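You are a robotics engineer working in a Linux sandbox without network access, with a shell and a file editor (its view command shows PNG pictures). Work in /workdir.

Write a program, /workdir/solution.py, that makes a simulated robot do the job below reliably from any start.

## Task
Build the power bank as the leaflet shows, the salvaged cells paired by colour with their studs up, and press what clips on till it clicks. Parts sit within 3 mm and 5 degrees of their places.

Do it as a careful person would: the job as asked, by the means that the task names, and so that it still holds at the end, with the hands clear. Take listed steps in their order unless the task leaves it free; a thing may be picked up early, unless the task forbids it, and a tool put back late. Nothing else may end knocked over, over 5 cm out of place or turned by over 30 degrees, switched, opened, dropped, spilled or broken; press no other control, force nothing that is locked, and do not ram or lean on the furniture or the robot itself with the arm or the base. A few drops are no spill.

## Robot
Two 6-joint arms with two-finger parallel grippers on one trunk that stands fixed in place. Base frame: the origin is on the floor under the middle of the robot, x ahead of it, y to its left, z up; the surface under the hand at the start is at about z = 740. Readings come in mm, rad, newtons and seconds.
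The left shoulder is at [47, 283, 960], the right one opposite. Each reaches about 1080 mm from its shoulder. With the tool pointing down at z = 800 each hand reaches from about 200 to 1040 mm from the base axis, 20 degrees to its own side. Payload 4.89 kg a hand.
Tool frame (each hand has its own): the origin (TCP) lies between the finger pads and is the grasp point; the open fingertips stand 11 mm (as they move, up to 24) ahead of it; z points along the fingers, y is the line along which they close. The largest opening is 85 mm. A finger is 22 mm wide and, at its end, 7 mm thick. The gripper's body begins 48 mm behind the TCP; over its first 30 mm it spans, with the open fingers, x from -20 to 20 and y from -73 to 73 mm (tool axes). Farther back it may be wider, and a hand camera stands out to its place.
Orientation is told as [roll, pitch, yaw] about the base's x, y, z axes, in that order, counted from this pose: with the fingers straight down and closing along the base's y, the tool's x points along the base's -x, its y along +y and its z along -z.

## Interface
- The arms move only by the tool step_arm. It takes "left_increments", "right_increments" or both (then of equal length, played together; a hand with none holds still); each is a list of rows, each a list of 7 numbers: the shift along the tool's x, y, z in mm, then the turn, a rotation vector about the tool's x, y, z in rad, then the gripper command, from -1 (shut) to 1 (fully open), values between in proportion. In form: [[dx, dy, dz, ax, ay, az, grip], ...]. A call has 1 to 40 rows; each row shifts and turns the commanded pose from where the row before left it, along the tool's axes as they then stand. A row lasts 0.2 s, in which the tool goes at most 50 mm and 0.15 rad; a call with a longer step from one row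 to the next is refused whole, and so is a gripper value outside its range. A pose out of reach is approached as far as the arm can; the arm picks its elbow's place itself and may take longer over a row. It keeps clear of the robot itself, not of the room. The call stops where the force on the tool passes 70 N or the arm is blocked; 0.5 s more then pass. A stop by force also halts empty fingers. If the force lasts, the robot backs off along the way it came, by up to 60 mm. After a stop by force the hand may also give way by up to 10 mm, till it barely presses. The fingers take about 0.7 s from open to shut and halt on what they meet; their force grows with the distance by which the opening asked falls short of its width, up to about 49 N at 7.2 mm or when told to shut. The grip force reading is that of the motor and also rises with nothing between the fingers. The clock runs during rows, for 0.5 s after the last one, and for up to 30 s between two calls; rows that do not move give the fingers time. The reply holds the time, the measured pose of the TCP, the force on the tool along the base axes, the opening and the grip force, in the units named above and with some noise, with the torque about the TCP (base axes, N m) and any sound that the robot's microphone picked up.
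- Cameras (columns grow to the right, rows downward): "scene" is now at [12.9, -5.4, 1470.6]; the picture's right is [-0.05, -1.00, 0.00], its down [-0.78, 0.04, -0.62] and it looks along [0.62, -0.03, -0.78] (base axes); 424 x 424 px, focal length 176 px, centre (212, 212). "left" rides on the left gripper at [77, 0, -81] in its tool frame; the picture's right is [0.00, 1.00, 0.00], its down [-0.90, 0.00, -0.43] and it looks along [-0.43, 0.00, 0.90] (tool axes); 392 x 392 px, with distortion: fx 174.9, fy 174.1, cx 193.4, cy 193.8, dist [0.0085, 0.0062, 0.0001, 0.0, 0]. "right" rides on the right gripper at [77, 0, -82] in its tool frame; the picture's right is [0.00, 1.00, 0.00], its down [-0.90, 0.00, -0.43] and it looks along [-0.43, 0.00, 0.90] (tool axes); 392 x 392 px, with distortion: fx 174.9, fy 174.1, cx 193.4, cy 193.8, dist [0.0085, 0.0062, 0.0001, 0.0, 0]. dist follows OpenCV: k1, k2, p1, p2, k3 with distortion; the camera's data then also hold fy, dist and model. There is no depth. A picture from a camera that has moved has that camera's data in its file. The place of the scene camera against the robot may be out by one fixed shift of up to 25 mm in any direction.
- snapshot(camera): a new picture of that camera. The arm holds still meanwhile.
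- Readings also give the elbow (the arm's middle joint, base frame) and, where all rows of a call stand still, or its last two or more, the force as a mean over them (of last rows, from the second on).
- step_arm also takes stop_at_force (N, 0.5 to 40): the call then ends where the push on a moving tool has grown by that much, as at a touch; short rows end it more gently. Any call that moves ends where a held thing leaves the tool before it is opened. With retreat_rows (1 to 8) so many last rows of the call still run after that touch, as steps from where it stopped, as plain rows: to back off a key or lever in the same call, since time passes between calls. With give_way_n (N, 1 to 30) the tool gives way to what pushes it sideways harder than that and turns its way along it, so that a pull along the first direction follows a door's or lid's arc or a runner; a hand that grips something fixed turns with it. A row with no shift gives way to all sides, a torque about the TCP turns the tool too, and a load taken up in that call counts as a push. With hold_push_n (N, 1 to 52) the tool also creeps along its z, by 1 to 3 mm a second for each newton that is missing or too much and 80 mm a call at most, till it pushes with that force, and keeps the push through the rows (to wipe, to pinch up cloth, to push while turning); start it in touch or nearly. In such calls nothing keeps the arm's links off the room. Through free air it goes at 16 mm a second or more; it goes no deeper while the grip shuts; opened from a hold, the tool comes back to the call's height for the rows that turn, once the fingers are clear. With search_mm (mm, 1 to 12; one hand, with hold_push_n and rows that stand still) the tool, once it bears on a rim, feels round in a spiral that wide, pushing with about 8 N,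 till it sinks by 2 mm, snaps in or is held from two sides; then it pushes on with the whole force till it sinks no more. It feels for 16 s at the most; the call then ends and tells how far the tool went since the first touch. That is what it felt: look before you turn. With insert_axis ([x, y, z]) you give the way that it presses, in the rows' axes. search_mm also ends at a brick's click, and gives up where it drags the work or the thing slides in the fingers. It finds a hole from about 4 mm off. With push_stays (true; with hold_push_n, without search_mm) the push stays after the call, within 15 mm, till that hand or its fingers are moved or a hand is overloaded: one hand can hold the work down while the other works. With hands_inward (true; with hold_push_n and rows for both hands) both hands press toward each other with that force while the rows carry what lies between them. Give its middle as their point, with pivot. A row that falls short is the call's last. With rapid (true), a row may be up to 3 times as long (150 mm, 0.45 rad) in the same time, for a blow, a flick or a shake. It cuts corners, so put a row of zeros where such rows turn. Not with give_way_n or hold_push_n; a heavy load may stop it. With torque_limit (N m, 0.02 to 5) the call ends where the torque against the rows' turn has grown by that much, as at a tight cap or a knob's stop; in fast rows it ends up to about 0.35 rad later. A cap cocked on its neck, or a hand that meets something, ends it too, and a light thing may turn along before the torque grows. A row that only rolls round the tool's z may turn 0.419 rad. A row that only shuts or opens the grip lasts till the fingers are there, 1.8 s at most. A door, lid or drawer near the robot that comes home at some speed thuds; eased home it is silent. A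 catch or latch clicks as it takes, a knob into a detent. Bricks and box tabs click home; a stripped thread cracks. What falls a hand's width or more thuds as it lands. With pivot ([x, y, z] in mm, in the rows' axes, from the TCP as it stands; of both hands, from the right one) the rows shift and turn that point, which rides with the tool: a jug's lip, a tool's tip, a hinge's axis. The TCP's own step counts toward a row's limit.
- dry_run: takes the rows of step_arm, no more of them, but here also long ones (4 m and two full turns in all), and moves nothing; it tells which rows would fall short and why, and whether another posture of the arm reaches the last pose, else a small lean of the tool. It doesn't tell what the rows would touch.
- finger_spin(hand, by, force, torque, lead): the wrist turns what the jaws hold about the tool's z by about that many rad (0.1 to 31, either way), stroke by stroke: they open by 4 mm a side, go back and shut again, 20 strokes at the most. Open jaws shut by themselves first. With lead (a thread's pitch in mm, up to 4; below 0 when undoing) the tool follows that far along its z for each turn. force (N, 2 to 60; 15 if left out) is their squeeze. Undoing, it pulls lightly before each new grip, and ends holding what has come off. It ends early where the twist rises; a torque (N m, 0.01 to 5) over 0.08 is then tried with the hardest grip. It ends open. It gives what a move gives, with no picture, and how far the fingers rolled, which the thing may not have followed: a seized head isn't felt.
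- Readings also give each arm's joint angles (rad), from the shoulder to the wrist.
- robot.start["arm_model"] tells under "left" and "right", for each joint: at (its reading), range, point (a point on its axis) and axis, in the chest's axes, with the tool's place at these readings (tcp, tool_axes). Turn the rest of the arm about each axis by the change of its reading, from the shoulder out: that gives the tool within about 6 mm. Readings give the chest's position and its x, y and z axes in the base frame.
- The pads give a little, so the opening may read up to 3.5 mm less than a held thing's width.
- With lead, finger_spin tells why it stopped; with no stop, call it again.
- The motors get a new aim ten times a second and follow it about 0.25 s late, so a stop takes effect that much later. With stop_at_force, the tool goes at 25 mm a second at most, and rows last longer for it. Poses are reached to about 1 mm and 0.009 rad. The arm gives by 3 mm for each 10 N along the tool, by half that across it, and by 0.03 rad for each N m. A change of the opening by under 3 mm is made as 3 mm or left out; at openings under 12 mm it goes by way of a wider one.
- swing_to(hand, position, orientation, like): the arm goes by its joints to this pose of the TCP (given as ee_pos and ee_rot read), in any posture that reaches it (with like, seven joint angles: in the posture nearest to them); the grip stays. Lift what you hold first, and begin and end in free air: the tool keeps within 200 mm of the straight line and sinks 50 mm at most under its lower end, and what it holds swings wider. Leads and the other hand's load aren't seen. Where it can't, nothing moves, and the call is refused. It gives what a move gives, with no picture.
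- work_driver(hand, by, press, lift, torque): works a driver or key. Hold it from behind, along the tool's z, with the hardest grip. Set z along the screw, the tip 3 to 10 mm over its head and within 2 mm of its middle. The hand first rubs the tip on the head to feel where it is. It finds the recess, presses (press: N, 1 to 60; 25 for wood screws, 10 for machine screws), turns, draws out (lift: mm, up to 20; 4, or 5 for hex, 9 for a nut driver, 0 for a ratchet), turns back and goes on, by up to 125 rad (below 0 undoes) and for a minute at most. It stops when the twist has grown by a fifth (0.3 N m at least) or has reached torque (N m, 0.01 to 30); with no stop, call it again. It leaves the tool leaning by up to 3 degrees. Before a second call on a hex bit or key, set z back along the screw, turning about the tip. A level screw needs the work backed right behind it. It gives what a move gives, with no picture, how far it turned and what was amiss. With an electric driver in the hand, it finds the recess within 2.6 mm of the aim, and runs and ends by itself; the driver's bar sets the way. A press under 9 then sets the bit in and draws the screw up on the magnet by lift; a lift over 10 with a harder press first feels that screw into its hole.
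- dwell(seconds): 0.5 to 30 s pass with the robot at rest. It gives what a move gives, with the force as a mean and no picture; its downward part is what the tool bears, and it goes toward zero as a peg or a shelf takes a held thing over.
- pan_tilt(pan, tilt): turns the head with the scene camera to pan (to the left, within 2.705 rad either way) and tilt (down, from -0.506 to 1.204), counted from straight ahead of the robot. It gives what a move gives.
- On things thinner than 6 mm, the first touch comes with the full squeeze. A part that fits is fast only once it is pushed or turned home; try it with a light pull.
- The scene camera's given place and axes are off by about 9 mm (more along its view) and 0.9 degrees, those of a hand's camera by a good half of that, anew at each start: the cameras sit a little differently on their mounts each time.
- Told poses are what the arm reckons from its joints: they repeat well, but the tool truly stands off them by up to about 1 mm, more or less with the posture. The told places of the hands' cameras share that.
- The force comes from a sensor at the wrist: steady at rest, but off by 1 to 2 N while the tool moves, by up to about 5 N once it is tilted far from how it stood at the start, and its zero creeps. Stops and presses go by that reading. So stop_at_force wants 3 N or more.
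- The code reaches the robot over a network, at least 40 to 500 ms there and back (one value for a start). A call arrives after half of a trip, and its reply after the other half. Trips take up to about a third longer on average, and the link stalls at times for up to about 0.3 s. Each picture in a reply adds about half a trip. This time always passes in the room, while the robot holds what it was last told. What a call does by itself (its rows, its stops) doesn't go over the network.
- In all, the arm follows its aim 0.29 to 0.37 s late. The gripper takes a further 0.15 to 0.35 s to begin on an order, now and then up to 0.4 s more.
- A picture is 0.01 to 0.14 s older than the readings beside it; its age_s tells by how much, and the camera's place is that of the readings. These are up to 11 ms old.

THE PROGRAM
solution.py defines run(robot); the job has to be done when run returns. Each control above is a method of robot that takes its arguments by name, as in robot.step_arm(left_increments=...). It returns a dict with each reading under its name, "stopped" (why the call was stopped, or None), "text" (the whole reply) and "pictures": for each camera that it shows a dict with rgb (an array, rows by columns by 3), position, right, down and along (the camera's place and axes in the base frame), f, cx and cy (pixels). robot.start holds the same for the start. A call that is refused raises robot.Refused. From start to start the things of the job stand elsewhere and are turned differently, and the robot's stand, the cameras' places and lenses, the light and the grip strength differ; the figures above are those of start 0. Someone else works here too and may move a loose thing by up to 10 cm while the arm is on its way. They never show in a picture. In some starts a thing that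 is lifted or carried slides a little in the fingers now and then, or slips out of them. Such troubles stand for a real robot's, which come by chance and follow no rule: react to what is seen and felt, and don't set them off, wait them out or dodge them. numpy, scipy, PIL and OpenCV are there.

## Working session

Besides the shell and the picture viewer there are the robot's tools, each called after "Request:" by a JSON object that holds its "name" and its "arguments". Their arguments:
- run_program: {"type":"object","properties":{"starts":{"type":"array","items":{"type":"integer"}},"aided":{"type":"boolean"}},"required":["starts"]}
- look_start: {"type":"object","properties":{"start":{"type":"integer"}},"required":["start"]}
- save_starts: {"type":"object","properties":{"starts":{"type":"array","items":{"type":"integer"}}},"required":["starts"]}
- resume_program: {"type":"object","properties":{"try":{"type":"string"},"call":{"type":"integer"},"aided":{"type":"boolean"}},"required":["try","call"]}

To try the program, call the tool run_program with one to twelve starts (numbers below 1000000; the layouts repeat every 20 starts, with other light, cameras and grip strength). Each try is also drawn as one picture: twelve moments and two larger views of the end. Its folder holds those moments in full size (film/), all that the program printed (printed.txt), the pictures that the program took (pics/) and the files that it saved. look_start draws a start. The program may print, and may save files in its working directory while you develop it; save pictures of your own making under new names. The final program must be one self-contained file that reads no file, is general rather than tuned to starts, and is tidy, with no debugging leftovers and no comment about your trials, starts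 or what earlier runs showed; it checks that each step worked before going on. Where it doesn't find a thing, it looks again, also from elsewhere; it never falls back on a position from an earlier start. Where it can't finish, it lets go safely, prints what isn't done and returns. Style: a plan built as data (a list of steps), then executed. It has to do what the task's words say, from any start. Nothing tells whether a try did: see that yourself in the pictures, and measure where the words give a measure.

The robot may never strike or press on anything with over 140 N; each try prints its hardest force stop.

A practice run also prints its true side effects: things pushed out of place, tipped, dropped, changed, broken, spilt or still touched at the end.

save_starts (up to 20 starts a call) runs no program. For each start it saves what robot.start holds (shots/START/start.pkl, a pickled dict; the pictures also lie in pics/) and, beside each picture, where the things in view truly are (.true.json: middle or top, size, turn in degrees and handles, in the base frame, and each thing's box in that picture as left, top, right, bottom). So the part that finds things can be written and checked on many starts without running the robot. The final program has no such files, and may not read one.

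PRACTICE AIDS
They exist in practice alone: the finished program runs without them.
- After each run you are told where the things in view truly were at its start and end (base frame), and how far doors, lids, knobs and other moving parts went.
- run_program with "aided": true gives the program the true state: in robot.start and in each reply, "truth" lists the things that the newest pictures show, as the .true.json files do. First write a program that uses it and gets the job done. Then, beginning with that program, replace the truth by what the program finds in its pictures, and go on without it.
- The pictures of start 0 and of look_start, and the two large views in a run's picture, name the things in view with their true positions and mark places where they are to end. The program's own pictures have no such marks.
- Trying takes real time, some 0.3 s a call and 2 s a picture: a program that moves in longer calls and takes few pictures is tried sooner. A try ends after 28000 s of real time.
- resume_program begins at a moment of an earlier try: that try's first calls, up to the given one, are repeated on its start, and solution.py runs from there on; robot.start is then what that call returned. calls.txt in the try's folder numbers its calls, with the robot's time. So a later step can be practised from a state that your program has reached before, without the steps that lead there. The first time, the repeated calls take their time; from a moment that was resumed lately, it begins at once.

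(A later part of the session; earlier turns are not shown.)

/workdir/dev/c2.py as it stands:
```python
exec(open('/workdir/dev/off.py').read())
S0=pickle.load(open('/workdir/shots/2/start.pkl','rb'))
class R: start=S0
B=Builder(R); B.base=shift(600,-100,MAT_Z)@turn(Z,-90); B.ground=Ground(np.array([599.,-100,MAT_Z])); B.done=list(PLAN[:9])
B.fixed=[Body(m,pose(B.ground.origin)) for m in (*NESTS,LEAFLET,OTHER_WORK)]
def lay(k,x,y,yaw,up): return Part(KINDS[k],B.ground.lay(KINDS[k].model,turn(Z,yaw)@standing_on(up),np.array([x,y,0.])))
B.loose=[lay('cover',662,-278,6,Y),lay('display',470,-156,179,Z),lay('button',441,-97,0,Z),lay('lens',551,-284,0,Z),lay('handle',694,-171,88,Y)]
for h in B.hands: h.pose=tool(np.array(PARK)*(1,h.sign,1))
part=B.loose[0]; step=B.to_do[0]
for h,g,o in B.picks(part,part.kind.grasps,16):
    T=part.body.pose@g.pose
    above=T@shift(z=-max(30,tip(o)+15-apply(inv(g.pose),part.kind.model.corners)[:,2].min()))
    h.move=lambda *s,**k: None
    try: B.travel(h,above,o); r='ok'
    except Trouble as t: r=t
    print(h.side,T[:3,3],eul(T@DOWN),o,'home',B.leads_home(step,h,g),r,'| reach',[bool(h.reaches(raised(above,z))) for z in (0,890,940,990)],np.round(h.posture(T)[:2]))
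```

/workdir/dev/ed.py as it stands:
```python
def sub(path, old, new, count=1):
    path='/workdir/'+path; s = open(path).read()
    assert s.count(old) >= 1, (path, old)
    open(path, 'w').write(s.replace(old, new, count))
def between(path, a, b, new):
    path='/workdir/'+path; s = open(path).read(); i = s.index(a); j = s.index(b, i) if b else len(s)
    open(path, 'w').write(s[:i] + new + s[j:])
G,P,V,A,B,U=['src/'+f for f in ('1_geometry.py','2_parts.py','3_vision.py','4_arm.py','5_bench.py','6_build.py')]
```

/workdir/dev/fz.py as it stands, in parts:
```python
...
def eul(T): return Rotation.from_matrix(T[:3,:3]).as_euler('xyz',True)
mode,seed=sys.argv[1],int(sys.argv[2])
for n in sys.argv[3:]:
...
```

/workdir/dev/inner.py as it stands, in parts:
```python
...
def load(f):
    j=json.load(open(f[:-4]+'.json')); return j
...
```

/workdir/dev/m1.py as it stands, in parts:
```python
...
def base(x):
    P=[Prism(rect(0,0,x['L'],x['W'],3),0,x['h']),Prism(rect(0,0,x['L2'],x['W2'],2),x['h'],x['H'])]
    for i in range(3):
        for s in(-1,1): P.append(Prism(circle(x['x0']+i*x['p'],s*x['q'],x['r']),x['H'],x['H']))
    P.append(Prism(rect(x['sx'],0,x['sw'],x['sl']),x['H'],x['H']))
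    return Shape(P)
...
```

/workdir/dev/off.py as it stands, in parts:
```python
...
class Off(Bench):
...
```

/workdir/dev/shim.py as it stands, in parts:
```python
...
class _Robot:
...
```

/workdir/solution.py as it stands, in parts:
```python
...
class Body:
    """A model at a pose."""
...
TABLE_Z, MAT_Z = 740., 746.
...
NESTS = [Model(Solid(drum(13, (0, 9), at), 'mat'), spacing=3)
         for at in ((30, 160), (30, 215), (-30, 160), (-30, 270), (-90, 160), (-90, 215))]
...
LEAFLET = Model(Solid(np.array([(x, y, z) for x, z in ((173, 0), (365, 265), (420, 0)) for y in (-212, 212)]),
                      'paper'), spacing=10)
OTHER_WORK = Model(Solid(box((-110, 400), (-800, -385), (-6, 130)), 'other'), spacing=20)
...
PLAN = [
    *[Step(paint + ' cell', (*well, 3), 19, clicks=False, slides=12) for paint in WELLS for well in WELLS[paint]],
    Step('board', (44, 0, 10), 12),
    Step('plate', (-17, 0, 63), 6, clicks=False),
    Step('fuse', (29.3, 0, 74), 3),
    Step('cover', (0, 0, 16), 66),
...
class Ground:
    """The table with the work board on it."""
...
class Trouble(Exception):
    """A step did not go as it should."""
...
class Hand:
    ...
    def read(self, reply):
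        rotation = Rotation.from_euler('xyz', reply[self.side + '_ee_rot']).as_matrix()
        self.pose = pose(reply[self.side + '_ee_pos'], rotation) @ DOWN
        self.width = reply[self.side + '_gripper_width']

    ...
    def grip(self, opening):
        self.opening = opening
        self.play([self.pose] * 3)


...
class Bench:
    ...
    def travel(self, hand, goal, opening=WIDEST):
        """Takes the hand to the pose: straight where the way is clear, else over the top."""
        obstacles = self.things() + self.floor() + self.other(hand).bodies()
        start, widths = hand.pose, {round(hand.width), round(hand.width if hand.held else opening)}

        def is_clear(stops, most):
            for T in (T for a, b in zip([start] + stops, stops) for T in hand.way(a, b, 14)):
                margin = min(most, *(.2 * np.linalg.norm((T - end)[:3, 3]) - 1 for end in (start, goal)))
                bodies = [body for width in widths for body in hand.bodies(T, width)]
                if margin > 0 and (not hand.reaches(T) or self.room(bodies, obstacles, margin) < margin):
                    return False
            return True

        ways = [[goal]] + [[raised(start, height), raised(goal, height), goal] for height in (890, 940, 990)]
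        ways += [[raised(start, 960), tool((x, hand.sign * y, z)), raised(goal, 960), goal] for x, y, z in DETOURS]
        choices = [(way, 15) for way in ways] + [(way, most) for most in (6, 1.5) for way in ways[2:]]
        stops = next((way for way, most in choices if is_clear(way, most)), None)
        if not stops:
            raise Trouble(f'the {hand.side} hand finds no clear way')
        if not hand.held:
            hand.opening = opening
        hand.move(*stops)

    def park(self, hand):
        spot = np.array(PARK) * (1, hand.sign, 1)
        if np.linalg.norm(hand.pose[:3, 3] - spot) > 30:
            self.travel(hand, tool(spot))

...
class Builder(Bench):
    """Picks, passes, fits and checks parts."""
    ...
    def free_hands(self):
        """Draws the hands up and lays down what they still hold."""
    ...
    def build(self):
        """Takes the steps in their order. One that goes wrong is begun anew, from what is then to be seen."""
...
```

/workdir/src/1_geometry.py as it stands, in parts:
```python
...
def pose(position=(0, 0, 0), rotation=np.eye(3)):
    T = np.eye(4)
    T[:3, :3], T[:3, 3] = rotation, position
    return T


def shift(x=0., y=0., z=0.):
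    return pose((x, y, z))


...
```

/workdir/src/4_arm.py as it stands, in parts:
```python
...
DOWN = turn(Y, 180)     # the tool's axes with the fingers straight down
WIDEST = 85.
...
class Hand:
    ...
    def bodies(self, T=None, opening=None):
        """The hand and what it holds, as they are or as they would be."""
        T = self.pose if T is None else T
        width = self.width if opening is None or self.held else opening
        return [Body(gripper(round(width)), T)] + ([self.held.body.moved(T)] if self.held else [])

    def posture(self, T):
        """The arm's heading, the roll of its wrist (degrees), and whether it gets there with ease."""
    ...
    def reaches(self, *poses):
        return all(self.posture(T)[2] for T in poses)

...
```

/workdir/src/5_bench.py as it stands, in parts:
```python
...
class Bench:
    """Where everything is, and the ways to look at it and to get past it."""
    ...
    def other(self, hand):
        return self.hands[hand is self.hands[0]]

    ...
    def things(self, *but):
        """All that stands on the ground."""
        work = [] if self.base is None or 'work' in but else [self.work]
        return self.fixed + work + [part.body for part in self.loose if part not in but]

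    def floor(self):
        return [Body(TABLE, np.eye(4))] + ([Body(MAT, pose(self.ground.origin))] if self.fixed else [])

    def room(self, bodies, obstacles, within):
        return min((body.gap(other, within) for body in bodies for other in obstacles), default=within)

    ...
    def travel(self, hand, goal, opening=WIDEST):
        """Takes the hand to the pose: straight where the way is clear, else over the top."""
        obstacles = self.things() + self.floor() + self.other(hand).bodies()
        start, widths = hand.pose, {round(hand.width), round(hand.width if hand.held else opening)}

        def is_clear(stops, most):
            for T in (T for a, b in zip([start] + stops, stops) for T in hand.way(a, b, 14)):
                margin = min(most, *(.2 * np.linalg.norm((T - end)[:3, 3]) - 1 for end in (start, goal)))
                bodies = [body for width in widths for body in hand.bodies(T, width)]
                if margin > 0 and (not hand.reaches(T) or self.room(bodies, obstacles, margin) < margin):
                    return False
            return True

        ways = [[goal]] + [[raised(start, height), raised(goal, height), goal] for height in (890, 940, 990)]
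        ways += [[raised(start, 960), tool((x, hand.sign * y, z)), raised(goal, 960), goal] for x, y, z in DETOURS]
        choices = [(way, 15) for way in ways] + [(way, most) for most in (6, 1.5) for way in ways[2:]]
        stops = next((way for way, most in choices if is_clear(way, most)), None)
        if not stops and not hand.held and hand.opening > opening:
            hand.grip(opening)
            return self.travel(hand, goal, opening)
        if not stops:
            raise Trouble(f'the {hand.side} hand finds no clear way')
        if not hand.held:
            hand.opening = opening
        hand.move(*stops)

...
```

```bash
cd /workdir; python3 - <<'E'
exec(open('dev/ed.py').read())
sub(B,"""        if not stops:
            raise Trouble(f'the {hand.side} hand finds no clear way')
""","""        if not stops and not hand.held and hand.opening > opening:
            hand.grip(opening)
            return self.travel(hand, goal, opening)
        if not stops:
            raise Trouble(f'the {hand.side} hand finds no clear way')
""")
E
python3 -W ignore dev/fz.py d 4 3 & python3 -W ignore dev/fz.py m 2 9; python3 -W ignore dev/fz.py m 6 8; wait; python3 dev/c2.py; ./fk | cut -c1-110; ./mk; awk 'length>120' solution.py; python3 - <<'E'
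import ast,re
s=open('/workdir/solution.py').read(); t=ast.parse(s); names=set()
for n in ast.walk(t):
    if isinstance(n,(ast.FunctionDef,ast.ClassDef)): names.add(n.name)
    if isinstance(n,(ast.Import,ast.ImportFrom)): names|={a.asname or a.name for a in n.names}
    if isinstance(n,ast.Name) and isinstance(n.ctx,ast.Store): names.add(n.id)
    if isinstance(n,ast.Attribute) and isinstance(n.ctx,ast.Store): names.add(n.attr)
    if isinstance(n,ast.arg): names.add(n.arg)
print('used once:',[n for n in names if len(re.findall(r'\b'+n+r'\b',s))<2])
E
```

```text
9 2 m cases 12 6s
3 4 d cases 11 13s
    3 4 DEAD lens @[643.  38. 753.] up[0. 0. 1.] yaw41: ['the left hand finds no clear way', 'the right hand finds no clear way']
8 6 m cases 11 22s
    8 6 retry1 plate @[405. 367. 746.] up[0. 0. 1.] yaw66: ['the right hand finds no clear way']
right [ 711.7 -272.8  783.8] [-0. -0.  6.] 85.0 home False ok | reach [True, True, True, True] [1. 5.]
right [ 612.3 -283.2  783.8] [-0. -0.  6.] 85.0 home False ok | reach [True, True, True, True] [0. 6.]
0 15 calls 262 rows 2271 pics 114 4s 
1 15 calls 292 rows 2425 pics 123 10s shift_aside:fuse | shift_aside:display | shift_aside:lens
2 15 calls 292 rows 2426 pics 123 9s shift_aside:board | shift_aside:fuse | shift_aside:button
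3 15 calls 266 rows 2220 pics 113 4s shift_aside:plate
4 15 calls 272 rows 2347 pics 117 4s shift_aside:fuse
5 15 calls 274 rows 2334 pics 117 5s shift_aside:board
6 15 calls 262 rows 2240 pics 114 4s 
7 15 calls 271 rows 2331 pics 116 5s shift_aside:board
8 15 calls 253 rows 2085 pics 108 3s 
9 15 calls 269 rows 2268 pics 115 4s shift_aside:fuse
10 15 calls 287 rows 2557 pics 122 5s shift_aside:fuse
11 15 calls 278 rows 2374 pics 121 5s shift_aside:board
12 15 calls 261 rows 2285 pics 113 3s 
13 15 calls 268 rows 2296 pics 118 3s 
14 15 calls 262 rows 2268 pics 114 3s 
15 15 calls 262 rows 2210 pics 114 3s 
16 15 calls 266 rows 2229 pics 113 4s shift_aside:lens
17 15 calls 256 rows 2195 pics 110 3s 
18 15 calls 256 rows 2178 pics 110 3s 
19 15 calls 282 rows 2368 pics 120 10s shift_aside:board | shift_aside:display
1826 solution.py
used once: ['run']
```

```bash
cd /workdir && cat > dev/fz2.py <<'E'
s=open('/workdir/dev/fz.py').read(); i=s.index("mode,seed=sys.argv"); exec(s[:i])
_t=Bench.travel; cnt=[0]
def travel(self,hand,goal,opening=WIDEST):
    try: return _t(self,hand,goal,opening)
    except Trouble as t:
        if cnt[0]<4 and not hasattr(t,'x'):
            t.x=1; cnt[0]+=1; print([f.name for f in traceback.extract_stack()[-6:-1]],hand.side,'from',hand.pose[:3,3].round(),eul(hand.pose@DOWN).round(),'to',goal[:3,3].round(),eul(goal@DOWN).round(),'w',hand.width,opening,bool(hand.held))
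            obs=self.things()+self.floor()+self.other(hand).bodies()
            for nm,T in(('start',hand.pose),('goal',goal)):
                print('  ',nm,[(dz,round(self.room(hand.bodies(shift(z=dz)@T,opening),obs,20),1),bool(hand.reaches(shift(z=dz)@T))) for dz in(0,14,28,42,56,70,100,140)],np.round(hand.posture(T)[:2]))
        raise
Bench.travel=travel
exec(s[i:])
E
python3 -W ignore dev/fz2.py d 4 3 | cut -c1-260 | sed 's/np.float64//g'; python3 -W ignore dev/fz2.py m 6 8 | sed 's/np.float64//g'| cut -c1-260
```

```text
['fit', 'fetch', 'pick', 'travel', 'travel'] left from [640. -66. 897.] [ -0. -12.  60.] to [643.  38. 803.] [  0.   0. -79.] w 34.0 34 False
   start [(0, 20, True), (14, 20, True), (28, 20, True), (42, 20, True), (56, 20, True), (70, 20, True), (100, 20, True), (140, 20, True)] [-34.  94.]
   goal [(0, (1.3), True), (14, (1.3), True), (28, (10.2), True), (42, (10.2), True), (56, (10.2), True), (70, (11.6), True), (100, 20, True), (140, 20, True)] [-22. -57.]
['fit', 'fetch', 'pick', 'travel', 'travel'] left from [640. -66. 897.] [ -0. -12.  60.] to [643.  38. 803.] [  0.   0. -79.] w 34.0 34 False
   start [(0, 20, True), (14, 20, True), (28, 20, True), (42, 20, True), (56, 20, True), (70, 20, True), (100, 20, True), (140, 20, True)] [-34.  94.]
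   goal [(0, (1.3), True), (14, (1.3), True), (28, (10.2), True), (42, (10.2), True), (56, (10.2), True), (70, (11.6), True), (100, 20, True), (140, 20, True)] [-22. -57.]
['fit', 'fetch', 'pick', 'travel', 'travel'] left from [640. -66. 897.] [ -0. -12.  60.] to [643.  38. 803.] [  0.   0. 101.] w 34.0 34 False
   start [(0, 20, True), (14, 20, True), (28, 20, True), (42, 20, True), (56, 20, True), (70, 20, True), (100, 20, True), (140, 20, True)] [-34.  94.]
   goal [(0, (1.3), True), (14, (1.3), True), (28, (10.2), True), (42, (10.2), True), (56, (10.2), True), (70, (11.6), True), (100, 20, True), (140, 20, True)] [-22. 123.]
['fit', 'fetch', 'pick', 'travel', 'travel'] left from [640. -66. 897.] [ -0. -12.  60.] to [643.  38. 803.] [  0.   0. 101.] w 34.0 34 False
   start [(0, 20, True), (14, 20, True), (28, 20, True), (42, 20, True), (56, 20, True), (70, 20, True), (100, 20, True), (140, 20, True)] [-34.  94.]
   goal [(0, (1.3), True), (14, (1.3), True), (28, (10.2), True), (42, (10.2), True), (56, (10.2), True), (70, (11.6), True), (100, 20, True), (140, 20, True)] [-22. 123.]
3 4 d cases 11 13s
    3 4 DEAD lens @[643.  38. 753.] up[0. 0. 1.] yaw41: ['the left hand finds no clear way', 'the right hand finds no clear way']
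['<module>', 'fuzz', 'fit', 'insert', 'line_up'] right from [405. 367. 792.] [ 0. -0. 66.] to [599.  17. 849.] [  0.  -0. -90.] w 50 85.0 True
   start [(0, 20, True), (14, (18.5), True), (28, (15.8), True), (42, (13.1), True), (56, (4.0), True), (70, (-1.7), True), (100, (-1.7), True), (140, (-1.7), True)] [57.  9.]
   goal [(0, (8.5), True), (14, 20, True), (28, 20, True), (42, 20, True), (56, 20, True), (70, 20, True), (100, 20, True), (140, 20, True)] [  28. -118.]
8 6 m cases 11 21s
    8 6 retry1 plate @[405. 367. 746.] up[0. 0. 1.] yaw66: ['the right hand finds no clear way']
```

```bash
cd /workdir && python3 - <<'E'
exec(open('dev/ed.py').read())
sub(B,"for most in (6, 1.5) for way","for most in (6, 1) for way")
E
python3 -W ignore dev/fz.py d 4 3; ./mk; mkdir -p dev/src_v8; cp src/* dev/src_v8/; cp solution.py dev/solution_042.py
```

```text
3 4 d cases 11 8s
1826 solution.py
```

Request:
{"name": "run_program", "arguments": {"starts": [2802]}}

```text
start 2802: the program ran to its end; ended at 896 s after 492 calls; force stops 0; side effects: none; picture: runs/042_start2802/film.png
truly, at the start (base frame, mm): green round cell middle [509.0, 115.0, 778.0], turned -90.0 degrees; green round cell middle [640.0, 8.0, 778.0], turned 93.0 degrees; pink round cell middle [559.0, 200.0, 778.0], turned -32.0 degrees; pink round cell middle [509.0, 60.0, 778.0], turned -90.0 degrees; blue round cell middle [680.0, 160.0, 778.0], turned -55.0 degrees; blue round cell middle [574.0, 96.0, 778.0], turned 118.0 degrees; white contact plate middle [714.0, 90.0, 751.0], turned -90.0 degrees; blue power board middle [543.0, -224.0, 755.0], turned -48.0 degrees; red fuse link middle [440.0, 19.0, 747.0], turned -114.0 degrees; orange power bank cover middle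 [691.0, -363.0, 775.0], turned 7.0 degrees; charge display middle [470.0, -156.0, 750.0], turned 179.0 degrees; green power button middle [441.0, -97.0, 745.0], turned 134.0 degrees; white torch lens middle [551.0, -284.0, 753.0], turned -16.0 degrees; black carrying handle middle [694.0, -171.0, 752.0], turned 88.0 degrees; power bank base middle [599.0, -100.0, 757.0], turned -90.0 degrees; beige work board middle [709.0, -100.0, 747.0], turned -90.0 degrees
truly, at the end (base frame, mm): orange power bank cover middle [601.0, -101.0, 798.0], turned -89.0 degrees; charge display middle [588.0, -67.0, 837.0], turned -89.0 degrees; green power button middle [588.0, -107.0, 837.0], turned 107.0 degrees; white torch lens middle [588.0, -141.0, 839.0], turned -13.0 degrees; black carrying handle middle [618.0, -101.0, 843.0], turned 91.0 degrees; black barrel plug middle [408.0, -604.0, 745.0], turned -90.0 degrees; black barrel plug middle [408.0, -656.0, 745.0], turned -90.0 degrees; black lead middle [302.0, -630.0, 742.0]; blue slim plug middle [407.0, -720.0, 744.0], turned -90.0 degrees; blue wide plug middle [408.0, -772.0, 744.0], turned -90.0 degrees; blue lead middle [302.0, -746.0, 742.0]
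The power bank is built.
```

```bash
cd /workdir && python3 - <<'E'
exec(open('/workdir/dev/off.py').read())
O=Off('041_start2802',(599,-100))
pickle.dump(dict(cams=[(h.mount,h.white,h.tint) for h in O.hands],base=O.base),open('/workdir/dev/s2802.pkl','wb'))
E
cat > dev/x8.py <<'E'

def run(robot):
    S0 = pickle.load(open('/workdir/shots/2/start.pkl', 'rb')); st = dict(S0); st.update(robot.start); st['arm_model'] = S0['arm_model']
    R = _Robot(robot); R.start = st; B = Builder(R); d = pickle.load(open('/workdir/dev/s2802.pkl', 'rb'))
    for h, c in zip(B.hands, d['cams']): h.mount, h.white, h.tint = c
    B.base = d['base']; B.ground = Ground(np.r_[B.base[:2, 3], MAT_Z]); B.done = list(PLAN[:9])
    B.fixed = [Body(model, pose(B.ground.origin)) for model in (*NESTS, LEAFLET, OTHER_WORK)]
    B.find_base = lambda: []
    try: B.build(); B.free_hands(); [B.park(h) for h in B.hands]; print('left', [s.name for s in B.to_do])
    except Exception as e: print('EXC', repr(e), [f.lineno for f in traceback.extract_tb(e.__traceback__)])
    pickle.dump(_SH, open('shots.pkl', 'wb'))
E
./mk dev; cat dev/x8.py >> solution.py
```

```text
1908 solution.py
```

Request:
{"name": "resume_program", "arguments": {"try": "041_start2802", "call": 426}}

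```text
start 2802: the program ran to its end; ended at 1209 s after 212 calls; force stops 0; side effects: none; picture: runs/043_start2802/film.png
truly, at the start (base frame, mm): green round cell middle [509.0, 115.0, 778.0], turned -90.0 degrees; green round cell middle [640.0, 8.0, 778.0], turned 93.0 degrees; pink round cell middle [559.0, 200.0, 778.0], turned -32.0 degrees; pink round cell middle [509.0, 60.0, 778.0], turned -90.0 degrees; blue round cell middle [680.0, 160.0, 778.0], turned -55.0 degrees; blue round cell middle [574.0, 96.0, 778.0], turned 118.0 degrees; white contact plate middle [714.0, 90.0, 751.0], turned -90.0 degrees; blue power board middle [543.0, -224.0, 755.0], turned -48.0 degrees; red fuse link middle [440.0, 19.0, 747.0], turned -114.0 degrees; orange power bank cover middle [691.0, -363.0, 775.0], turned 7.0 degrees; charge display middle [470.0, -156.0, 750.0], turned 179.0 degrees; green power button middle [441.0, -97.0, 745.0], turned 134.0 degrees; white torch lens middle [551.0, -284.0, 753.0], turned -16.0 degrees; black carrying handle middle [694.0, -171.0, 752.0], turned 88.0 degrees; power bank base middle [599.0, -100.0, 757.0], turned -90.0 degrees; beige work board middle [709.0, -100.0, 747.0], turned -90.0 degrees
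truly, at the end (base frame, mm): orange power bank cover middle [602.0, -101.0, 798.0], turned -89.0 degrees; charge display middle [588.0, -67.0, 837.0], turned -89.0 degrees; green power button middle [589.0, -107.0, 837.0], turned 106.0 degrees; white torch lens middle [589.0, -141.0, 839.0], turned -13.0 degrees; black carrying handle middle [619.0, -100.0, 843.0], turned 91.0 degrees; black barrel plug middle [408.0, -604.0, 745.0], turned -90.0 degrees; black barrel plug middle [408.0, -656.0, 745.0], turned -90.0 degrees; black lead middle [302.0, -630.0, 742.0]; blue slim plug middle [407.0, -720.0, 744.0], turned -90.0 degrees; blue wide plug middle [408.0, -772.0, 744.0], turned -90.0 degrees; blue lead middle [302.0, -746.0, 742.0]
left []
```

```bash
cd /workdir && ./mk; cmp solution.py dev/solution_042.py && echo final-in-place; grep -E "STEP|TROUBLE|shift_aside|set_down|pass_on|examine cover|pick [lr]|clicks" runs/043_start2802/log.txt | cut -c1-150 | head -30
```

```text
1826 solution.py
final-in-place
 811 #9 ==== STEP cover 9
 825 #13 examine cover 2 [ 661.6 -277.1  775.6] [90.  -0.   5.5] []
 825 #13 shift_aside
 825 #13 pick r [ 661.6 -277.1  806.6][ 0.  -0.   5.5] 84.4
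 841 #22 set_down
 864 #34 examine cover 4 [ 649.8 -300.9  775.6] [90.   0.  50.3] []
 881 #39 pick r [ 617.8 -339.3  784.5][   0.    -0.  -129.7] 85.0
 898 #47 pass_on
 912 #52    fit pass_on 2 moved [ 0.9 -0.8 -1.1] [-0.1  0.  -0. ]
 912 #52    fit pass_on 2 moved [ 0.9 -4.3  2.4] [-0.1  0.  -0. ]
 912 #52    fit pass_on 2 moved [ 0.9 -7.9  5.9] [-0.1  0.  -0. ]
 950 #69 clicks {'click': 1}
 956 #73 ==== STEP display 10
 976 #82 pick r [ 470.3 -156.2  772.1][-0.   0.  -0.9] 32
1007 #100 clicks {'click': 1}
1013 #104 ==== STEP button 11
1020 #108 shift_aside
1020 #108 pick r [ 432.6 -101.5  767.9][ -0. -15.  24.] 27.92
1030 #114 set_down
1044 #122 pick r [ 470.5 -101.2  773.9][-0.  -0.  28.5] 28
1067 #136 clicks {'click': 1}
1074 #140 ==== STEP lens 12
1081 #144 pick r [ 551.5 -284.3  773.1][ 0.  -0.  -1.6] 34
1106 #159 clicks {'click': 1}
1113 #163 ==== STEP handle 13
1131 #172 pick r [ 692.7 -213.3  772.2][  0.    0.  -92.2] 36
1151 #183 pass_on
1163 #188    fit pass_on 2 moved [ 1.1 -0.7  1.6] [ 0.4  0.2 -0.1]
1163 #188    fit pass_on 2 moved [ 1.1 -3.9  5.2] [ 0.1 -0.1  0.4]
1163 #188    fit pass_on 2 moved [ 0.2 -3.9 -2.9] [-1.9 -4.4 -8.2]
```

```bash
cd /workdir; cmp solution.py dev/solution_042.py && echo final-in-place
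```

```text
final-in-place
```

Request:
{"name": "run_program", "arguments": {"starts": [4002,4106,4207,4309,4411,4512,4615,4717,4818,4919,5001,5116]}}

```text
start 4002: the program ran to its end; ended at 897 s after 489 calls; force stops 0; side effects: none; picture: runs/044_start4002/film.png
truly, at the start (base frame, mm): green round cell middle [509.0, 115.0, 778.0], turned -90.0 degrees; green round cell middle [640.0, 8.0, 778.0], turned 93.0 degrees; pink round cell middle [559.0, 200.0, 778.0], turned -32.0 degrees; pink round cell middle [509.0, 60.0, 778.0], turned -90.0 degrees; blue round cell middle [680.0, 160.0, 778.0], turned -55.0 degrees; blue round cell middle [574.0, 96.0, 778.0], turned 118.0 degrees; white contact plate middle [714.0, 90.0, 751.0], turned -90.0 degrees; blue power board middle [543.0, -223.0, 755.0], turned -48.0 degrees; red fuse link middle [440.0, 20.0, 747.0], turned -114.0 degrees; orange power bank cover middle [691.0, -362.0, 775.0], turned 8.0 degrees; charge display middle [470.0, -156.0, 750.0], turned 179.0 degrees; green power button middle [441.0, -97.0, 745.0], turned 134.0 degrees; white torch lens middle [551.0, -284.0, 753.0], turned -16.0 degrees; black carrying handle middle [694.0, -171.0, 752.0], turned 88.0 degrees; power bank base middle [599.0, -100.0, 757.0], turned -90.0 degrees; beige work board middle [709.0, -100.0, 747.0], turned -90.0 degrees
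truly, at the end (base frame, mm): orange power bank cover middle [602.0, -99.0, 798.0], turned -89.0 degrees; charge display middle [588.0, -66.0, 837.0], turned -89.0 degrees; green power button middle [589.0, -106.0, 837.0], turned 108.0 degrees; white torch lens middle [589.0, -140.0, 839.0], turned -16.0 degrees; black carrying handle middle [619.0, -99.0, 843.0], turned 91.0 degrees; black barrel plug middle [408.0, -604.0, 745.0], turned -90.0 degrees; black barrel plug middle [408.0, -656.0, 745.0], turned -90.0 degrees; black lead middle [302.0, -630.0, 742.0]; blue slim plug middle [407.0, -720.0, 744.0], turned -90.0 degrees; blue wide plug middle [408.0, -772.0, 744.0], turned -90.0 degrees; blue lead middle [303.0, -746.0, 742.0]
The power bank is built.

start 4106: the program ran to its end; ended at 875 s after 446 calls; force stops 0; side effects: none; picture: runs/044_start4106/film.png
truly, at the start (base frame, mm): green round cell middle [576.0, 280.0, 778.0], turned -15.0 degrees; green round cell middle [709.0, 206.0, 778.0], turned -14.0 degrees; pink round cell middle [656.0, 366.0, 778.0], turned -4.0 degrees; pink round cell middle [600.0, 160.0, 778.0], turned -14.0 degrees; blue round cell middle [740.0, 266.0, 778.0], turned 28.0 degrees; blue round cell middle [648.0, 174.0, 778.0], turned -118.0 degrees; white contact plate middle [763.0, 134.0, 751.0], turned 111.0 degrees; blue power board middle [653.0, -56.0, 755.0], turned -50.0 degrees; red fuse link middle [440.0, 142.0, 744.0], turned 148.0 degrees; orange power bank cover middle [670.0, -253.0, 775.0], turned 92.0 degrees; charge display middle [502.0, -166.0, 750.0], turned 1.0 degrees; green power button middle [702.0, 133.0, 751.0], turned 78.0 degrees; white torch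 lens middle [796.0, -152.0, 753.0], turned -168.0 degrees; black carrying handle middle [729.0, -44.0, 752.0], turned 130.0 degrees; power bank base middle [649.0, 50.0, 757.0], turned -90.0 degrees; beige work board middle [759.0, 50.0, 747.0], turned -90.0 degrees
truly, at the end (base frame, mm): orange power bank cover middle [653.0, 52.0, 798.0], turned -89.0 degrees; charge display middle [640.0, 86.0, 837.0], turned -89.0 degrees; green power button middle [640.0, 46.0, 837.0], turned 50.0 degrees; white torch lens middle [641.0, 12.0, 839.0], turned -161.0 degrees; black carrying handle middle [670.0, 52.0, 843.0], turned 91.0 degrees; black barrel plug middle [458.0, -454.0, 745.0], turned -90.0 degrees; black barrel plug middle [458.0, -506.0, 745.0], turned -90.0 degrees; black lead middle [352.0, -480.0, 742.0]; blue slim plug middle [457.0, -570.0, 744.0], turned -90.0 degrees; blue wide plug middle [458.0, -622.0, 744.0], turned -90.0 degrees; blue lead middle [352.0, -596.0, 742.0]; red slim plug middle [457.0, -686.0, 744.0], turned -90.0 degrees
The power bank is built.

start 4207: the program ran to its end; ended at 930 s after 468 calls; force stops 0; side effects: none; picture: runs/044_start4207/film.png
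truly, at the start (base frame, mm): green round cell middle [593.0, 332.0, 778.0], turned -159.0 degrees; green round cell middle [653.0, 211.0, 778.0], turned 9.0 degrees; pink round cell middle [619.0, 370.0, 778.0], turned -90.0 degrees; pink round cell middle [595.0, 295.0, 778.0], turned 93.0 degrees; blue round cell middle [667.0, 339.0, 778.0], turned -147.0 degrees; blue round cell middle [614.0, 215.0, 778.0], turned -115.0 degrees; white contact plate middle [767.0, 383.0, 751.0], turned 52.0 degrees; blue power board middle [501.0, -45.0, 752.0], turned -144.0 degrees; red fuse link middle [535.0, 280.0, 750.0], turned 149.0 degrees; orange power bank cover middle [751.0, -49.0, 775.0], turned -106.0 degrees; charge display middle [571.0, -12.0, 750.0], turned -138.0 degrees; green power button middle [758.0, 313.0, 751.0], turned 142.0 degrees; white torch lens middle [559.0, -211.0, 753.0], turned 25.0 degrees; black carrying handle middle [668.0, -172.0, 752.0], turned 69.0 degrees; power bank base middle [649.0, 100.0, 757.0], turned -90.0 degrees; beige work board middle [759.0, 100.0, 747.0], turned -90.0 degrees
truly, at the end (base frame, mm): orange power bank cover middle [653.0, 101.0, 798.0], turned -90.0 degrees; charge display middle [640.0, 135.0, 837.0], turned -90.0 degrees; green power button middle [640.0, 95.0, 837.0], turned 140.0 degrees; white torch lens middle [640.0, 61.0, 839.0], turned 51.0 degrees; black carrying handle middle [670.0, 101.0, 843.0], turned 90.0 degrees; black barrel plug middle [458.0, -456.0, 745.0], turned -90.0 degrees; blue slim plug middle [457.0, -520.0, 744.0], turned -90.0 degrees; black barrel plug middle [458.0, -404.0, 745.0], turned -90.0 degrees; blue wide plug middle [458.0, -572.0, 744.0], turned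 -90.0 degrees; black lead middle [352.0, -430.0, 742.0]; blue lead middle [352.0, -546.0, 742.0]; red slim plug middle [457.0, -636.0, 744.0], turned -90.0 degrees
The power bank is built.

start 4309: the program ran to its end; ended at 940 s after 533 calls; force stops 0; side effects: none; picture: runs/044_start4309/film.png
truly, at the start (base frame, mm): green round cell middle [509.0, 215.0, 778.0], turned -90.0 degrees; green round cell middle [700.0, 196.0, 778.0], turned -150.0 degrees; pink round cell middle [532.0, 279.0, 778.0], turned -90.0 degrees; pink round cell middle [509.0, 160.0, 778.0], turned -90.0 degrees; blue round cell middle [710.0, 254.0, 778.0], turned -105.0 degrees; blue round cell middle [599.0, 100.0, 778.0], turned 78.0 degrees; white contact plate middle [693.0, 323.0, 751.0], turned -180.0 degrees; blue power board middle [460.0, -286.0, 755.0], turned -124.0 degrees; red fuse link middle [442.0, 164.0, 748.0], turned -146.0 degrees; orange power bank cover middle [685.0, -298.0, 775.0], turned 53.0 degrees; charge display middle [553.0, -266.0, 750.0], turned 66.0 degrees; green power button middle [694.0, 126.0, 751.0], turned -9.0 degrees; white torch lens middle [628.0, -162.0, 753.0], turned -159.0 degrees; black carrying handle middle [687.0, -204.0, 752.0], turned -4.0 degrees; power bank base middle [599.0, 0.0, 757.0], turned -90.0 degrees; beige work board middle [709.0, 0.0, 747.0], turned -90.0 degrees
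truly, at the end (base frame, mm): orange power bank cover middle [603.0, 2.0, 798.0], turned -89.0 degrees; black carrying handle middle [620.0, 2.0, 843.0], turned 90.0 degrees; black barrel plug middle [408.0, -504.0, 745.0], turned -90.0 degrees; black barrel plug middle [408.0, -556.0, 745.0], turned -90.0 degrees; black lead middle [302.0, -530.0, 742.0]; blue slim plug middle [407.0, -620.0, 744.0], turned -90.0 degrees; blue wide plug middle [408.0, -672.0, 744.0], turned -90.0 degrees; blue lead middle [302.0, -646.0, 742.0]; red slim plug middle [407.0, -736.0, 744.0], turned -90.0 degrees
green cell: the green cell slipped out of the fingers
fuse: the fuse is not between the fingers
The power bank is built.

start 4411: the program ran to its end; ended at 904 s after 480 calls; force stops 0; side effects: none; picture: runs/044_start4411/film.png
truly, at the start (base frame, mm): green round cell middle [509.0, 215.0, 778.0], turned -90.0 degrees; green round cell middle [683.0, 89.0, 778.0], turned 55.0 degrees; pink round cell middle [617.0, 259.0, 778.0], turned 37.0 degrees; pink round cell middle [523.0, 124.0, 778.0], turned -79.0 degrees; blue round cell middle [665.0, 221.0, 778.0], turned 2.0 degrees; blue round cell middle [609.0, 120.0, 778.0], turned -176.0 degrees; white contact plate middle [705.0, -46.0, 751.0], turned 171.0 degrees; blue power board middle [459.0, -128.0, 752.0], turned 162.0 degrees; red fuse link middle [485.0, 271.0, 750.0], turned -165.0 degrees; orange power bank cover middle [736.0, -263.0, 775.0], turned -178.0 degrees; charge display middle [694.0, -126.0, 750.0], turned 17.0 degrees; green power button middle [660.0, 290.0, 751.0], turned -84.0 degrees; white torch lens middle [457.0, -58.0, 753.0], turned 33.0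 degrees; black carrying handle middle [458.0, -227.0, 752.0], turned -156.0 degrees; power bank base middle [599.0, 0.0, 757.0], turned -90.0 degrees; beige work board middle [709.0, 0.0, 747.0], turned -90.0 degrees
truly, at the end (base frame, mm): orange power bank cover middle [602.0, 0.0, 798.0], turned -89.0 degrees; charge display middle [588.0, 34.0, 837.0], turned -89.0 degrees; green power button middle [589.0, -6.0, 837.0], turned -120.0 degrees; white torch lens middle [589.0, -40.0, 839.0], turned 27.0 degrees; black carrying handle middle [619.0, 0.0, 843.0], turned 91.0 degrees; black barrel plug middle [408.0, -504.0, 745.0], turned -90.0 degrees; black barrel plug middle [408.0, -556.0, 745.0], turned -90.0 degrees; black lead middle [302.0, -530.0, 742.0]; blue slim plug middle [407.0, -620.0, 744.0], turned -90.0 degrees; blue wide plug middle [408.0, -672.0, 744.0], turned -90.0 degrees; blue lead middle [302.0, -646.0, 742.0]; red slim plug middle [407.0, -736.0, 744.0], turned -90.0 degrees
The power bank is built.

start 4512: the program ran to its end; ended at 954 s after 459 calls; force stops 0; side effects: none; picture: runs/044_start4512/film.png
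truly, at the start (base frame, mm): green round cell middle [583.0, 336.0, 778.0], turned -117.0 degrees; green round cell middle [641.0, 224.0, 778.0], turned 21.0 degrees; pink round cell middle [601.0, 387.0, 778.0], turned -10.0 degrees; pink round cell middle [559.0, 260.0, 778.0], turned -90.0 degrees; blue round cell middle [683.0, 344.0, 778.0], turned 150.0 degrees; blue round cell middle [598.0, 225.0, 778.0], turned 79.0 degrees; white contact plate middle [750.0, 248.0, 751.0], turned -25.0 degrees; blue power board middle [598.0, -194.0, 755.0], turned -78.0 degrees; red fuse link middle [514.0, 169.0, 750.0], turned -11.0 degrees; orange power bank cover middle [753.0, -209.0, 775.0], turned -87.0 degrees; charge display middle [746.0, 29.0, 750.0], turned -130.0 degrees; green power button middle [764.0, 147.0, 751.0], turned -175.0 degrees; white torch lens middle [528.0, -156.0, 753.0], turned -90.0 degrees; black carrying handle middle [581.0, -110.0, 752.0], turned -5.0 degrees; power bank base middle [649.0, 100.0, 757.0], turned -90.0 degrees; beige work board middle [759.0, 100.0, 747.0], turned -90.0 degrees
truly, at the end (base frame, mm): orange power bank cover middle [652.0, 101.0, 798.0], turned -89.0 degrees; charge display middle [639.0, 135.0, 837.0], turned -89.0 degrees; green power button middle [639.0, 95.0, 837.0], turned -177.0 degrees; white torch lens middle [640.0, 61.0, 839.0], turned -83.0 degrees; black carrying handle middle [669.0, 101.0, 843.0], turned 90.0 degrees; black barrel plug middle [458.0, -456.0, 745.0], turned -90.0 degrees; blue slim plug middle [457.0, -520.0, 744.0], turned -90.0 degrees; black barrel plug middle [458.0, -404.0, 745.0], turned -90.0 degrees; blue wide plug middle [458.0, -572.0, 744.0], turned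 -90.0 degrees; black lead middle [352.0, -430.0, 742.0]; blue lead middle [352.0, -546.0, 742.0]; red slim plug middle [457.0, -636.0, 744.0], turned -90.0 degrees
The power bank is built.

start 4615: the program ran to its end; ended at 861 s after 461 calls; force stops 0; side effects: none; picture: runs/044_start4615/film.png
truly, at the start (base frame, mm): green round cell middle [546.0, 162.0, 778.0], turned -100.0 degrees; green round cell middle [618.0, 74.0, 778.0], turned 96.0 degrees; pink round cell middle [569.0, 220.0, 778.0], turned -90.0 degrees; pink round cell middle [509.0, 110.0, 778.0], turned -90.0 degrees; blue round cell middle [593.0, 174.0, 778.0], turned 12.0 degrees; blue round cell middle [569.0, 110.0, 778.0], turned -90.0 degrees; white contact plate middle [473.0, 271.0, 751.0], turned -88.0 degrees; blue power board middle [478.0, -270.0, 755.0], turned -180.0 degrees; red fuse link middle [391.0, 127.0, 744.0], turned 82.0 degrees; orange power bank cover middle [728.0, -353.0, 775.0], turned 179.0 degrees; charge display middle [532.0, -156.0, 750.0], turned -17.0 degrees; green power button middle [716.0, 53.0, 751.0], turned -37.0 degrees; white torch lens middle [698.0, -147.0, 753.0], turned -43.0 degrees; black carrying handle middle [541.0, -343.0, 752.0], turned 30.0 degrees; leaflet middle [868.0, -50.0, 879.0], turned -90.0 degrees; beige work board middle [709.0, -50.0, 747.0], turned -90.0 degrees
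truly, at the end (base frame, mm): orange power bank cover middle [600.0, -49.0, 798.0], turned -90.0 degrees; charge display middle [587.0, -15.0, 837.0], turned -90.0 degrees; green power button middle [587.0, -55.0, 837.0], turned -64.0 degrees; white torch lens middle [587.0, -89.0, 839.0], turned -14.0 degrees; black carrying handle middle [617.0, -49.0, 843.0], turned 90.0 degrees; black barrel plug middle [408.0, -554.0, 745.0], turned -90.0 degrees; black barrel plug middle [408.0, -606.0, 745.0], turned -90.0 degrees; black lead middle [302.0, -580.0, 742.0]; blue slim plug middle [407.0, -670.0, 744.0], turned -90.0 degrees; blue wide plug middle [408.0, -722.0, 744.0], turned -90.0 degrees; blue lead middle [303.0, -696.0, 742.0]; red slim plug middle [407.0, -786.0, 744.0], turned -90.0 degrees
The power bank is built.

start 4717: the program ran to its end; ended at 848 s after 447 calls; force stops 0; side effects: none; picture: runs/044_start4717/film.png
truly, at the start (base frame, mm): green round cell middle [559.0, 265.0, 778.0], turned -90.0 degrees; green round cell middle [703.0, 189.0, 778.0], turned -128.0 degrees; pink round cell middle [597.0, 325.0, 778.0], turned -136.0 degrees; pink round cell middle [559.0, 210.0, 778.0], turned -90.0 degrees; blue round cell middle [672.0, 305.0, 778.0], turned -141.0 degrees; blue round cell middle [654.0, 181.0, 778.0], turned 25.0 degrees; white contact plate middle [766.0, 145.0, 751.0], turned 92.0 degrees; blue power board middle [687.0, -245.0, 755.0], turned 178.0 degrees; red fuse link middle [503.0, 297.0, 750.0], turned -63.0 degrees; orange power bank cover middle [800.0, -244.0, 775.0], turned 27.0 degrees; charge display middle [571.0, -214.0, 750.0], turned -55.0 degrees; green power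 button middle [579.0, 137.0, 751.0], turned -115.0 degrees; white torch lens middle [781.0, 23.0, 753.0], turned -76.0 degrees; black carrying handle middle [682.0, -134.0, 752.0], turned -94.0 degrees; power bank base middle [649.0, 50.0, 757.0], turned -90.0 degrees; black barrel plug middle [458.0, -454.0, 745.0], turned -90.0 degrees
truly, at the end (base frame, mm): orange power bank cover middle [652.0, 52.0, 798.0], turned -90.0 degrees; charge display middle [639.0, 86.0, 837.0], turned -90.0 degrees; green power button middle [639.0, 46.0, 837.0], turned -86.0 degrees; white torch lens middle [638.0, 12.0, 839.0], turned -100.0 degrees; black carrying handle middle [669.0, 52.0, 843.0], turned 89.0 degrees; black barrel plug middle [458.0, -506.0, 745.0], turned -90.0 degrees; black barrel plug middle [458.0, -454.0, 745.0], turned -90.0 degrees; black lead middle [352.0, -480.0, 742.0]; blue slim plug middle [457.0, -570.0, 744.0], turned -90.0 degrees; blue wide plug middle [458.0, -622.0, 744.0], turned -90.0 degrees; blue lead middle [352.0, -596.0, 742.0]; red slim plug middle [457.0, -686.0, 744.0], turned -90.0 degrees
pink cell: the pink cell slipped out of the fingers
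The power bank is built.

start 4818: the program ran to its end; ended at 1352 s after 582 calls; force stops 0; side effects: none; picture: runs/044_start4818/film.png
truly, at the start (base frame, mm): green round cell middle [562.0, 269.0, 778.0], turned 78.0 degrees; green round cell middle [688.0, 106.0, 778.0], turned -14.0 degrees; pink round cell middle [629.0, 331.0, 778.0], turned -139.0 degrees; pink round cell middle [579.0, 175.0, 778.0], turned 148.0 degrees; blue round cell middle [654.0, 230.0, 778.0], turned 105.0 degrees; blue round cell middle [614.0, 198.0, 778.0], turned -86.0 degrees; white contact plate middle [755.0, 314.0, 751.0], turned 10.0 degrees; blue power board middle [733.0, -76.0, 755.0], turned -60.0 degrees; red fuse link middle [508.0, 205.0, 750.0], turned 5.0 degrees; orange power bank cover middle [769.0, -276.0, 775.0], turned 157.0 degrees; charge display middle [507.0, -272.0, 750.0], turned 59.0 degrees; green power button middle [434.0, -22.0, 745.0], turned -138.0 degrees; white torch lens middle [710.0, -124.0, 753.0], turned -154.0 degrees; black carrying handle middle [624.0, -252.0, 752.0], turned 79.0 degrees; power bank base middle [649.0, 0.0, 757.0], turned -90.0 degrees; beige work board middle [759.0, 0.0, 747.0], turned -90.0 degrees
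truly, at the end (base frame, mm): orange power bank cover middle [653.0, 1.0, 798.0], turned -89.0 degrees; charge display middle [639.0, 34.0, 837.0], turned -89.0 degrees; green power button middle [640.0, -6.0, 837.0], turned -165.0 degrees; white torch lens middle [641.0, -40.0, 839.0], turned -127.0 degrees; black carrying handle middle [670.0, 1.0, 843.0], turned 91.0 degrees; black barrel plug middle [458.0, -504.0, 745.0], turned -90.0 degrees; black barrel plug middle [458.0, -556.0, 745.0], turned -90.0 degrees; black lead middle [352.0, -530.0, 742.0]; blue slim plug middle [457.0, -620.0, 744.0], turned -90.0 degrees; blue lead middle [352.0, -646.0, 742.0]; blue wide plug middle [458.0, -672.0, 744.0], turned -90.0 degrees; red slim plug middle [457.0, -736.0, 744.0], turned -90.0 degrees
green cell: the green cell slipped out of the fingers
green cell: the green cell is not between the fingers
board: the board slipped out of the fingers
plate: the plate slipped out of the fingers
The power bank is built.

start 4919: the program ran to its end; ended at 1380 s after 709 calls; force stops 0; side effects: none; picture: runs/044_start4919/film.png
truly, at the start (base frame, mm): green round cell middle [509.0, 215.0, 778.0], turned -90.0 degrees; green round cell middle [593.0, 147.0, 778.0], turned 64.0 degrees; pink round cell middle [569.0, 270.0, 778.0], turned -90.0 degrees; pink round cell middle [509.0, 160.0, 778.0], turned -90.0 degrees; blue round cell middle [586.0, 207.0, 778.0], turned -179.0 degrees; blue round cell middle [533.0, 98.0, 778.0], turned 134.0 degrees; white contact plate middle [718.0, 268.0, 751.0], turned 7.0 degrees; blue power board middle [454.0, -184.0, 752.0], turned -159.0 degrees; red fuse link middle [459.0, 181.0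, 750.0], turned 175.0 degrees; orange power bank cover middle [668.0, -221.0, 775.0], turned 10.0 degrees; charge display middle [583.0, -116.0, 750.0], turned -11.0 degrees; green power button middle [716.0, 153.0, 751.0], turned 62.0 degrees; white torch lens middle [495.0, -269.0, 753.0], turned -61.0 degrees; black carrying handle middle [734.0, -86.0, 752.0], turned 78.0 degrees; power bank base middle [599.0, 0.0, 757.0], turned -90.0 degrees; beige work board middle [709.0, 0.0, 747.0], turned -90.0 degrees
truly, at the end (base frame, mm): orange power bank cover middle [604.0, -1.0, 798.0], turned -90.0 degrees; charge display middle [591.0, 33.0, 837.0], turned -90.0 degrees; green power button middle [591.0, -7.0, 837.0], turned 62.0 degrees; white torch lens middle [591.0, -41.0, 839.0], turned -32.0 degrees; black carrying handle middle [621.0, -1.0, 843.0], turned 90.0 degrees; black barrel plug middle [408.0, -504.0, 745.0], turned -90.0 degrees; black barrel plug middle [408.0, -556.0, 745.0], turned -90.0 degrees; blue slim plug middle [407.0, -620.0, 744.0], turned -90.0 degrees; black lead middle [302.0, -530.0, 742.0]; blue wide plug middle [408.0, -672.0, 744.0], turned -90.0 degrees; blue lead middle [302.0, -646.0, 742.0]; red slim plug middle [407.0, -736.0, 744.0], turned -90.0 degrees
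pink cell: the pink cell slipped out of the fingers
handle: the handle slipped out of the fingers
handle: the right hand finds no clear way
handle: the handle does not sit in its place
handle: the fingers did not close on the handle
handle: the fingers did not close on the handle
handle: the handle is not between the fingers
The power bank is built.

start 5001: the program ran to its end; ended at 1002 s after 525 calls; force stops 0; side effects: none; picture: runs/044_start5001/film.png
truly, at the start (base frame, mm): green round cell middle [544.0, 206.0, 778.0], turned 23.0 degrees; green round cell middle [619.0, 180.0, 778.0], turned 109.0 degrees; pink round cell middle [593.0, 277.0, 778.0], turned -101.0 degrees; pink round cell middle [509.0, 160.0, 778.0], turned -90.0 degrees; blue round cell middle [649.0, 239.0, 778.0], turned -13.0 degrees; blue round cell middle [582.0, 141.0, 778.0], turned -54.0 degrees; white contact plate middle [717.0, 231.0, 751.0], turned 113.0 degrees; blue power board middle [482.0, -283.0, 755.0], turned 76.0 degrees; red fuse link middle [445.0, 289.0, 748.0], turned 107.0 degrees; orange power bank cover middle [711.0, -139.0, 775.0], turned -92.0 degrees; charge display middle [555.0, -109.0, 750.0], turned 142.0 degrees; green power button middle [545.0, 30.0, 751.0], turned -91.0 degrees; white torch lens middle [441.0, -211.0, 750.0], turned -69.0 degrees; black carrying handle middle [642.0, -264.0, 752.0], turned 102.0 degrees; power bank base middle [599.0, 0.0, 757.0], turned -90.0 degrees; beige work board middle [709.0, 0.0, 747.0], turned -90.0 degrees
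truly, at the end (base frame, mm): orange power bank cover middle [600.0, -1.0, 798.0], turned -90.0 degrees; charge display middle [587.0, 33.0, 837.0], turned -90.0 degrees; green power button middle [587.0, -7.0, 837.0], turned -92.0 degrees; white torch lens middle [588.0, -41.0, 839.0], turned -36.0 degrees; black carrying handle middle [617.0, -1.0, 843.0], turned 90.0 degrees; black barrel plug middle [408.0, -504.0, 745.0], turned -90.0 degrees; black barrel plug middle [408.0, -556.0, 745.0], turned -90.0 degrees; blue slim plug middle [407.0, -620.0, 744.0], turned -90.0 degrees; black lead middle [302.0, -530.0, 742.0]; blue wide plug middle [408.0, -672.0, 744.0], turned -90.0 degrees; blue lead middle [302.0, -646.0, 742.0]; red slim plug middle [407.0, -736.0, 744.0], turned -90.0 degrees
fuse: the fuse is not between the fingers
The power bank is built.

start 5116: the program ran to its end; ended at 1198 s after 618 calls; force stops 0; side effects: none; picture: runs/044_start5116/film.png
truly, at the start (base frame, mm): green round cell middle [509.0, 165.0, 778.0], turned -90.0 degrees; green round cell middle [695.0, 69.0, 778.0], turned 36.0 degrees; pink round cell middle [552.0, 248.0, 778.0], turned 3.0 degrees; pink round cell middle [529.0, 65.0, 778.0], turned -122.0 degrees; blue round cell middle [611.0, 151.0, 778.0], turned -124.0 degrees; blue round cell middle [569.0, 110.0, 778.0], turned -90.0 degrees; white contact plate middle [699.0, 228.0, 751.0], turned 66.0 degrees; blue power board middle [513.0, -328.0, 755.0], turned 21.0 degrees; red fuse link middle [466.0, 175.0, 750.0], turned -70.0 degrees; orange power bank cover middle [705.0, -343.0, 775.0], turned 155.0 degrees; charge display middle [610.0, -148.0, 750.0],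 turned 86.0 degrees; green power button middle [730.0, -23.0, 751.0], turned -118.0 degrees; white torch lens middle [444.0, -197.0, 751.0], turned 179.0 degrees; black carrying handle middle [701.0, -184.0, 752.0], turned -81.0 degrees; power bank base middle [599.0, -50.0, 757.0], turned -90.0 degrees; beige work board middle [709.0, -50.0, 747.0], turned -90.0 degrees
truly, at the end (base frame, mm): orange power bank cover middle [600.0, -49.0, 798.0], turned -91.0 degrees; charge display middle [588.0, -14.0, 837.0], turned -91.0 degrees; green power button middle [587.0, -54.0, 837.0], turned -121.0 degrees; white torch lens middle [586.0, -88.0, 839.0], turned 178.0 degrees; black carrying handle middle [617.0, -49.0, 843.0], turned 89.0 degrees; black barrel plug middle [408.0, -554.0, 745.0], turned -90.0 degrees; black barrel plug middle [408.0, -606.0, 745.0], turned -90.0 degrees; black lead middle [302.0, -580.0, 742.0]; blue slim plug middle [407.0, -670.0, 744.0], turned -90.0 degrees; blue wide plug middle [408.0, -722.0, 744.0], turned -90.0 degrees; blue lead middle [302.0, -696.0, 742.0]; red slim plug middle [407.0, -786.0, 744.0], turned -90.0 degrees
green cell: the green cell slipped out of the fingers
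board: the board slipped out of the fingers
board: the board slipped out of the fingers
lens: the lens does not go in
The power bank is built.
```

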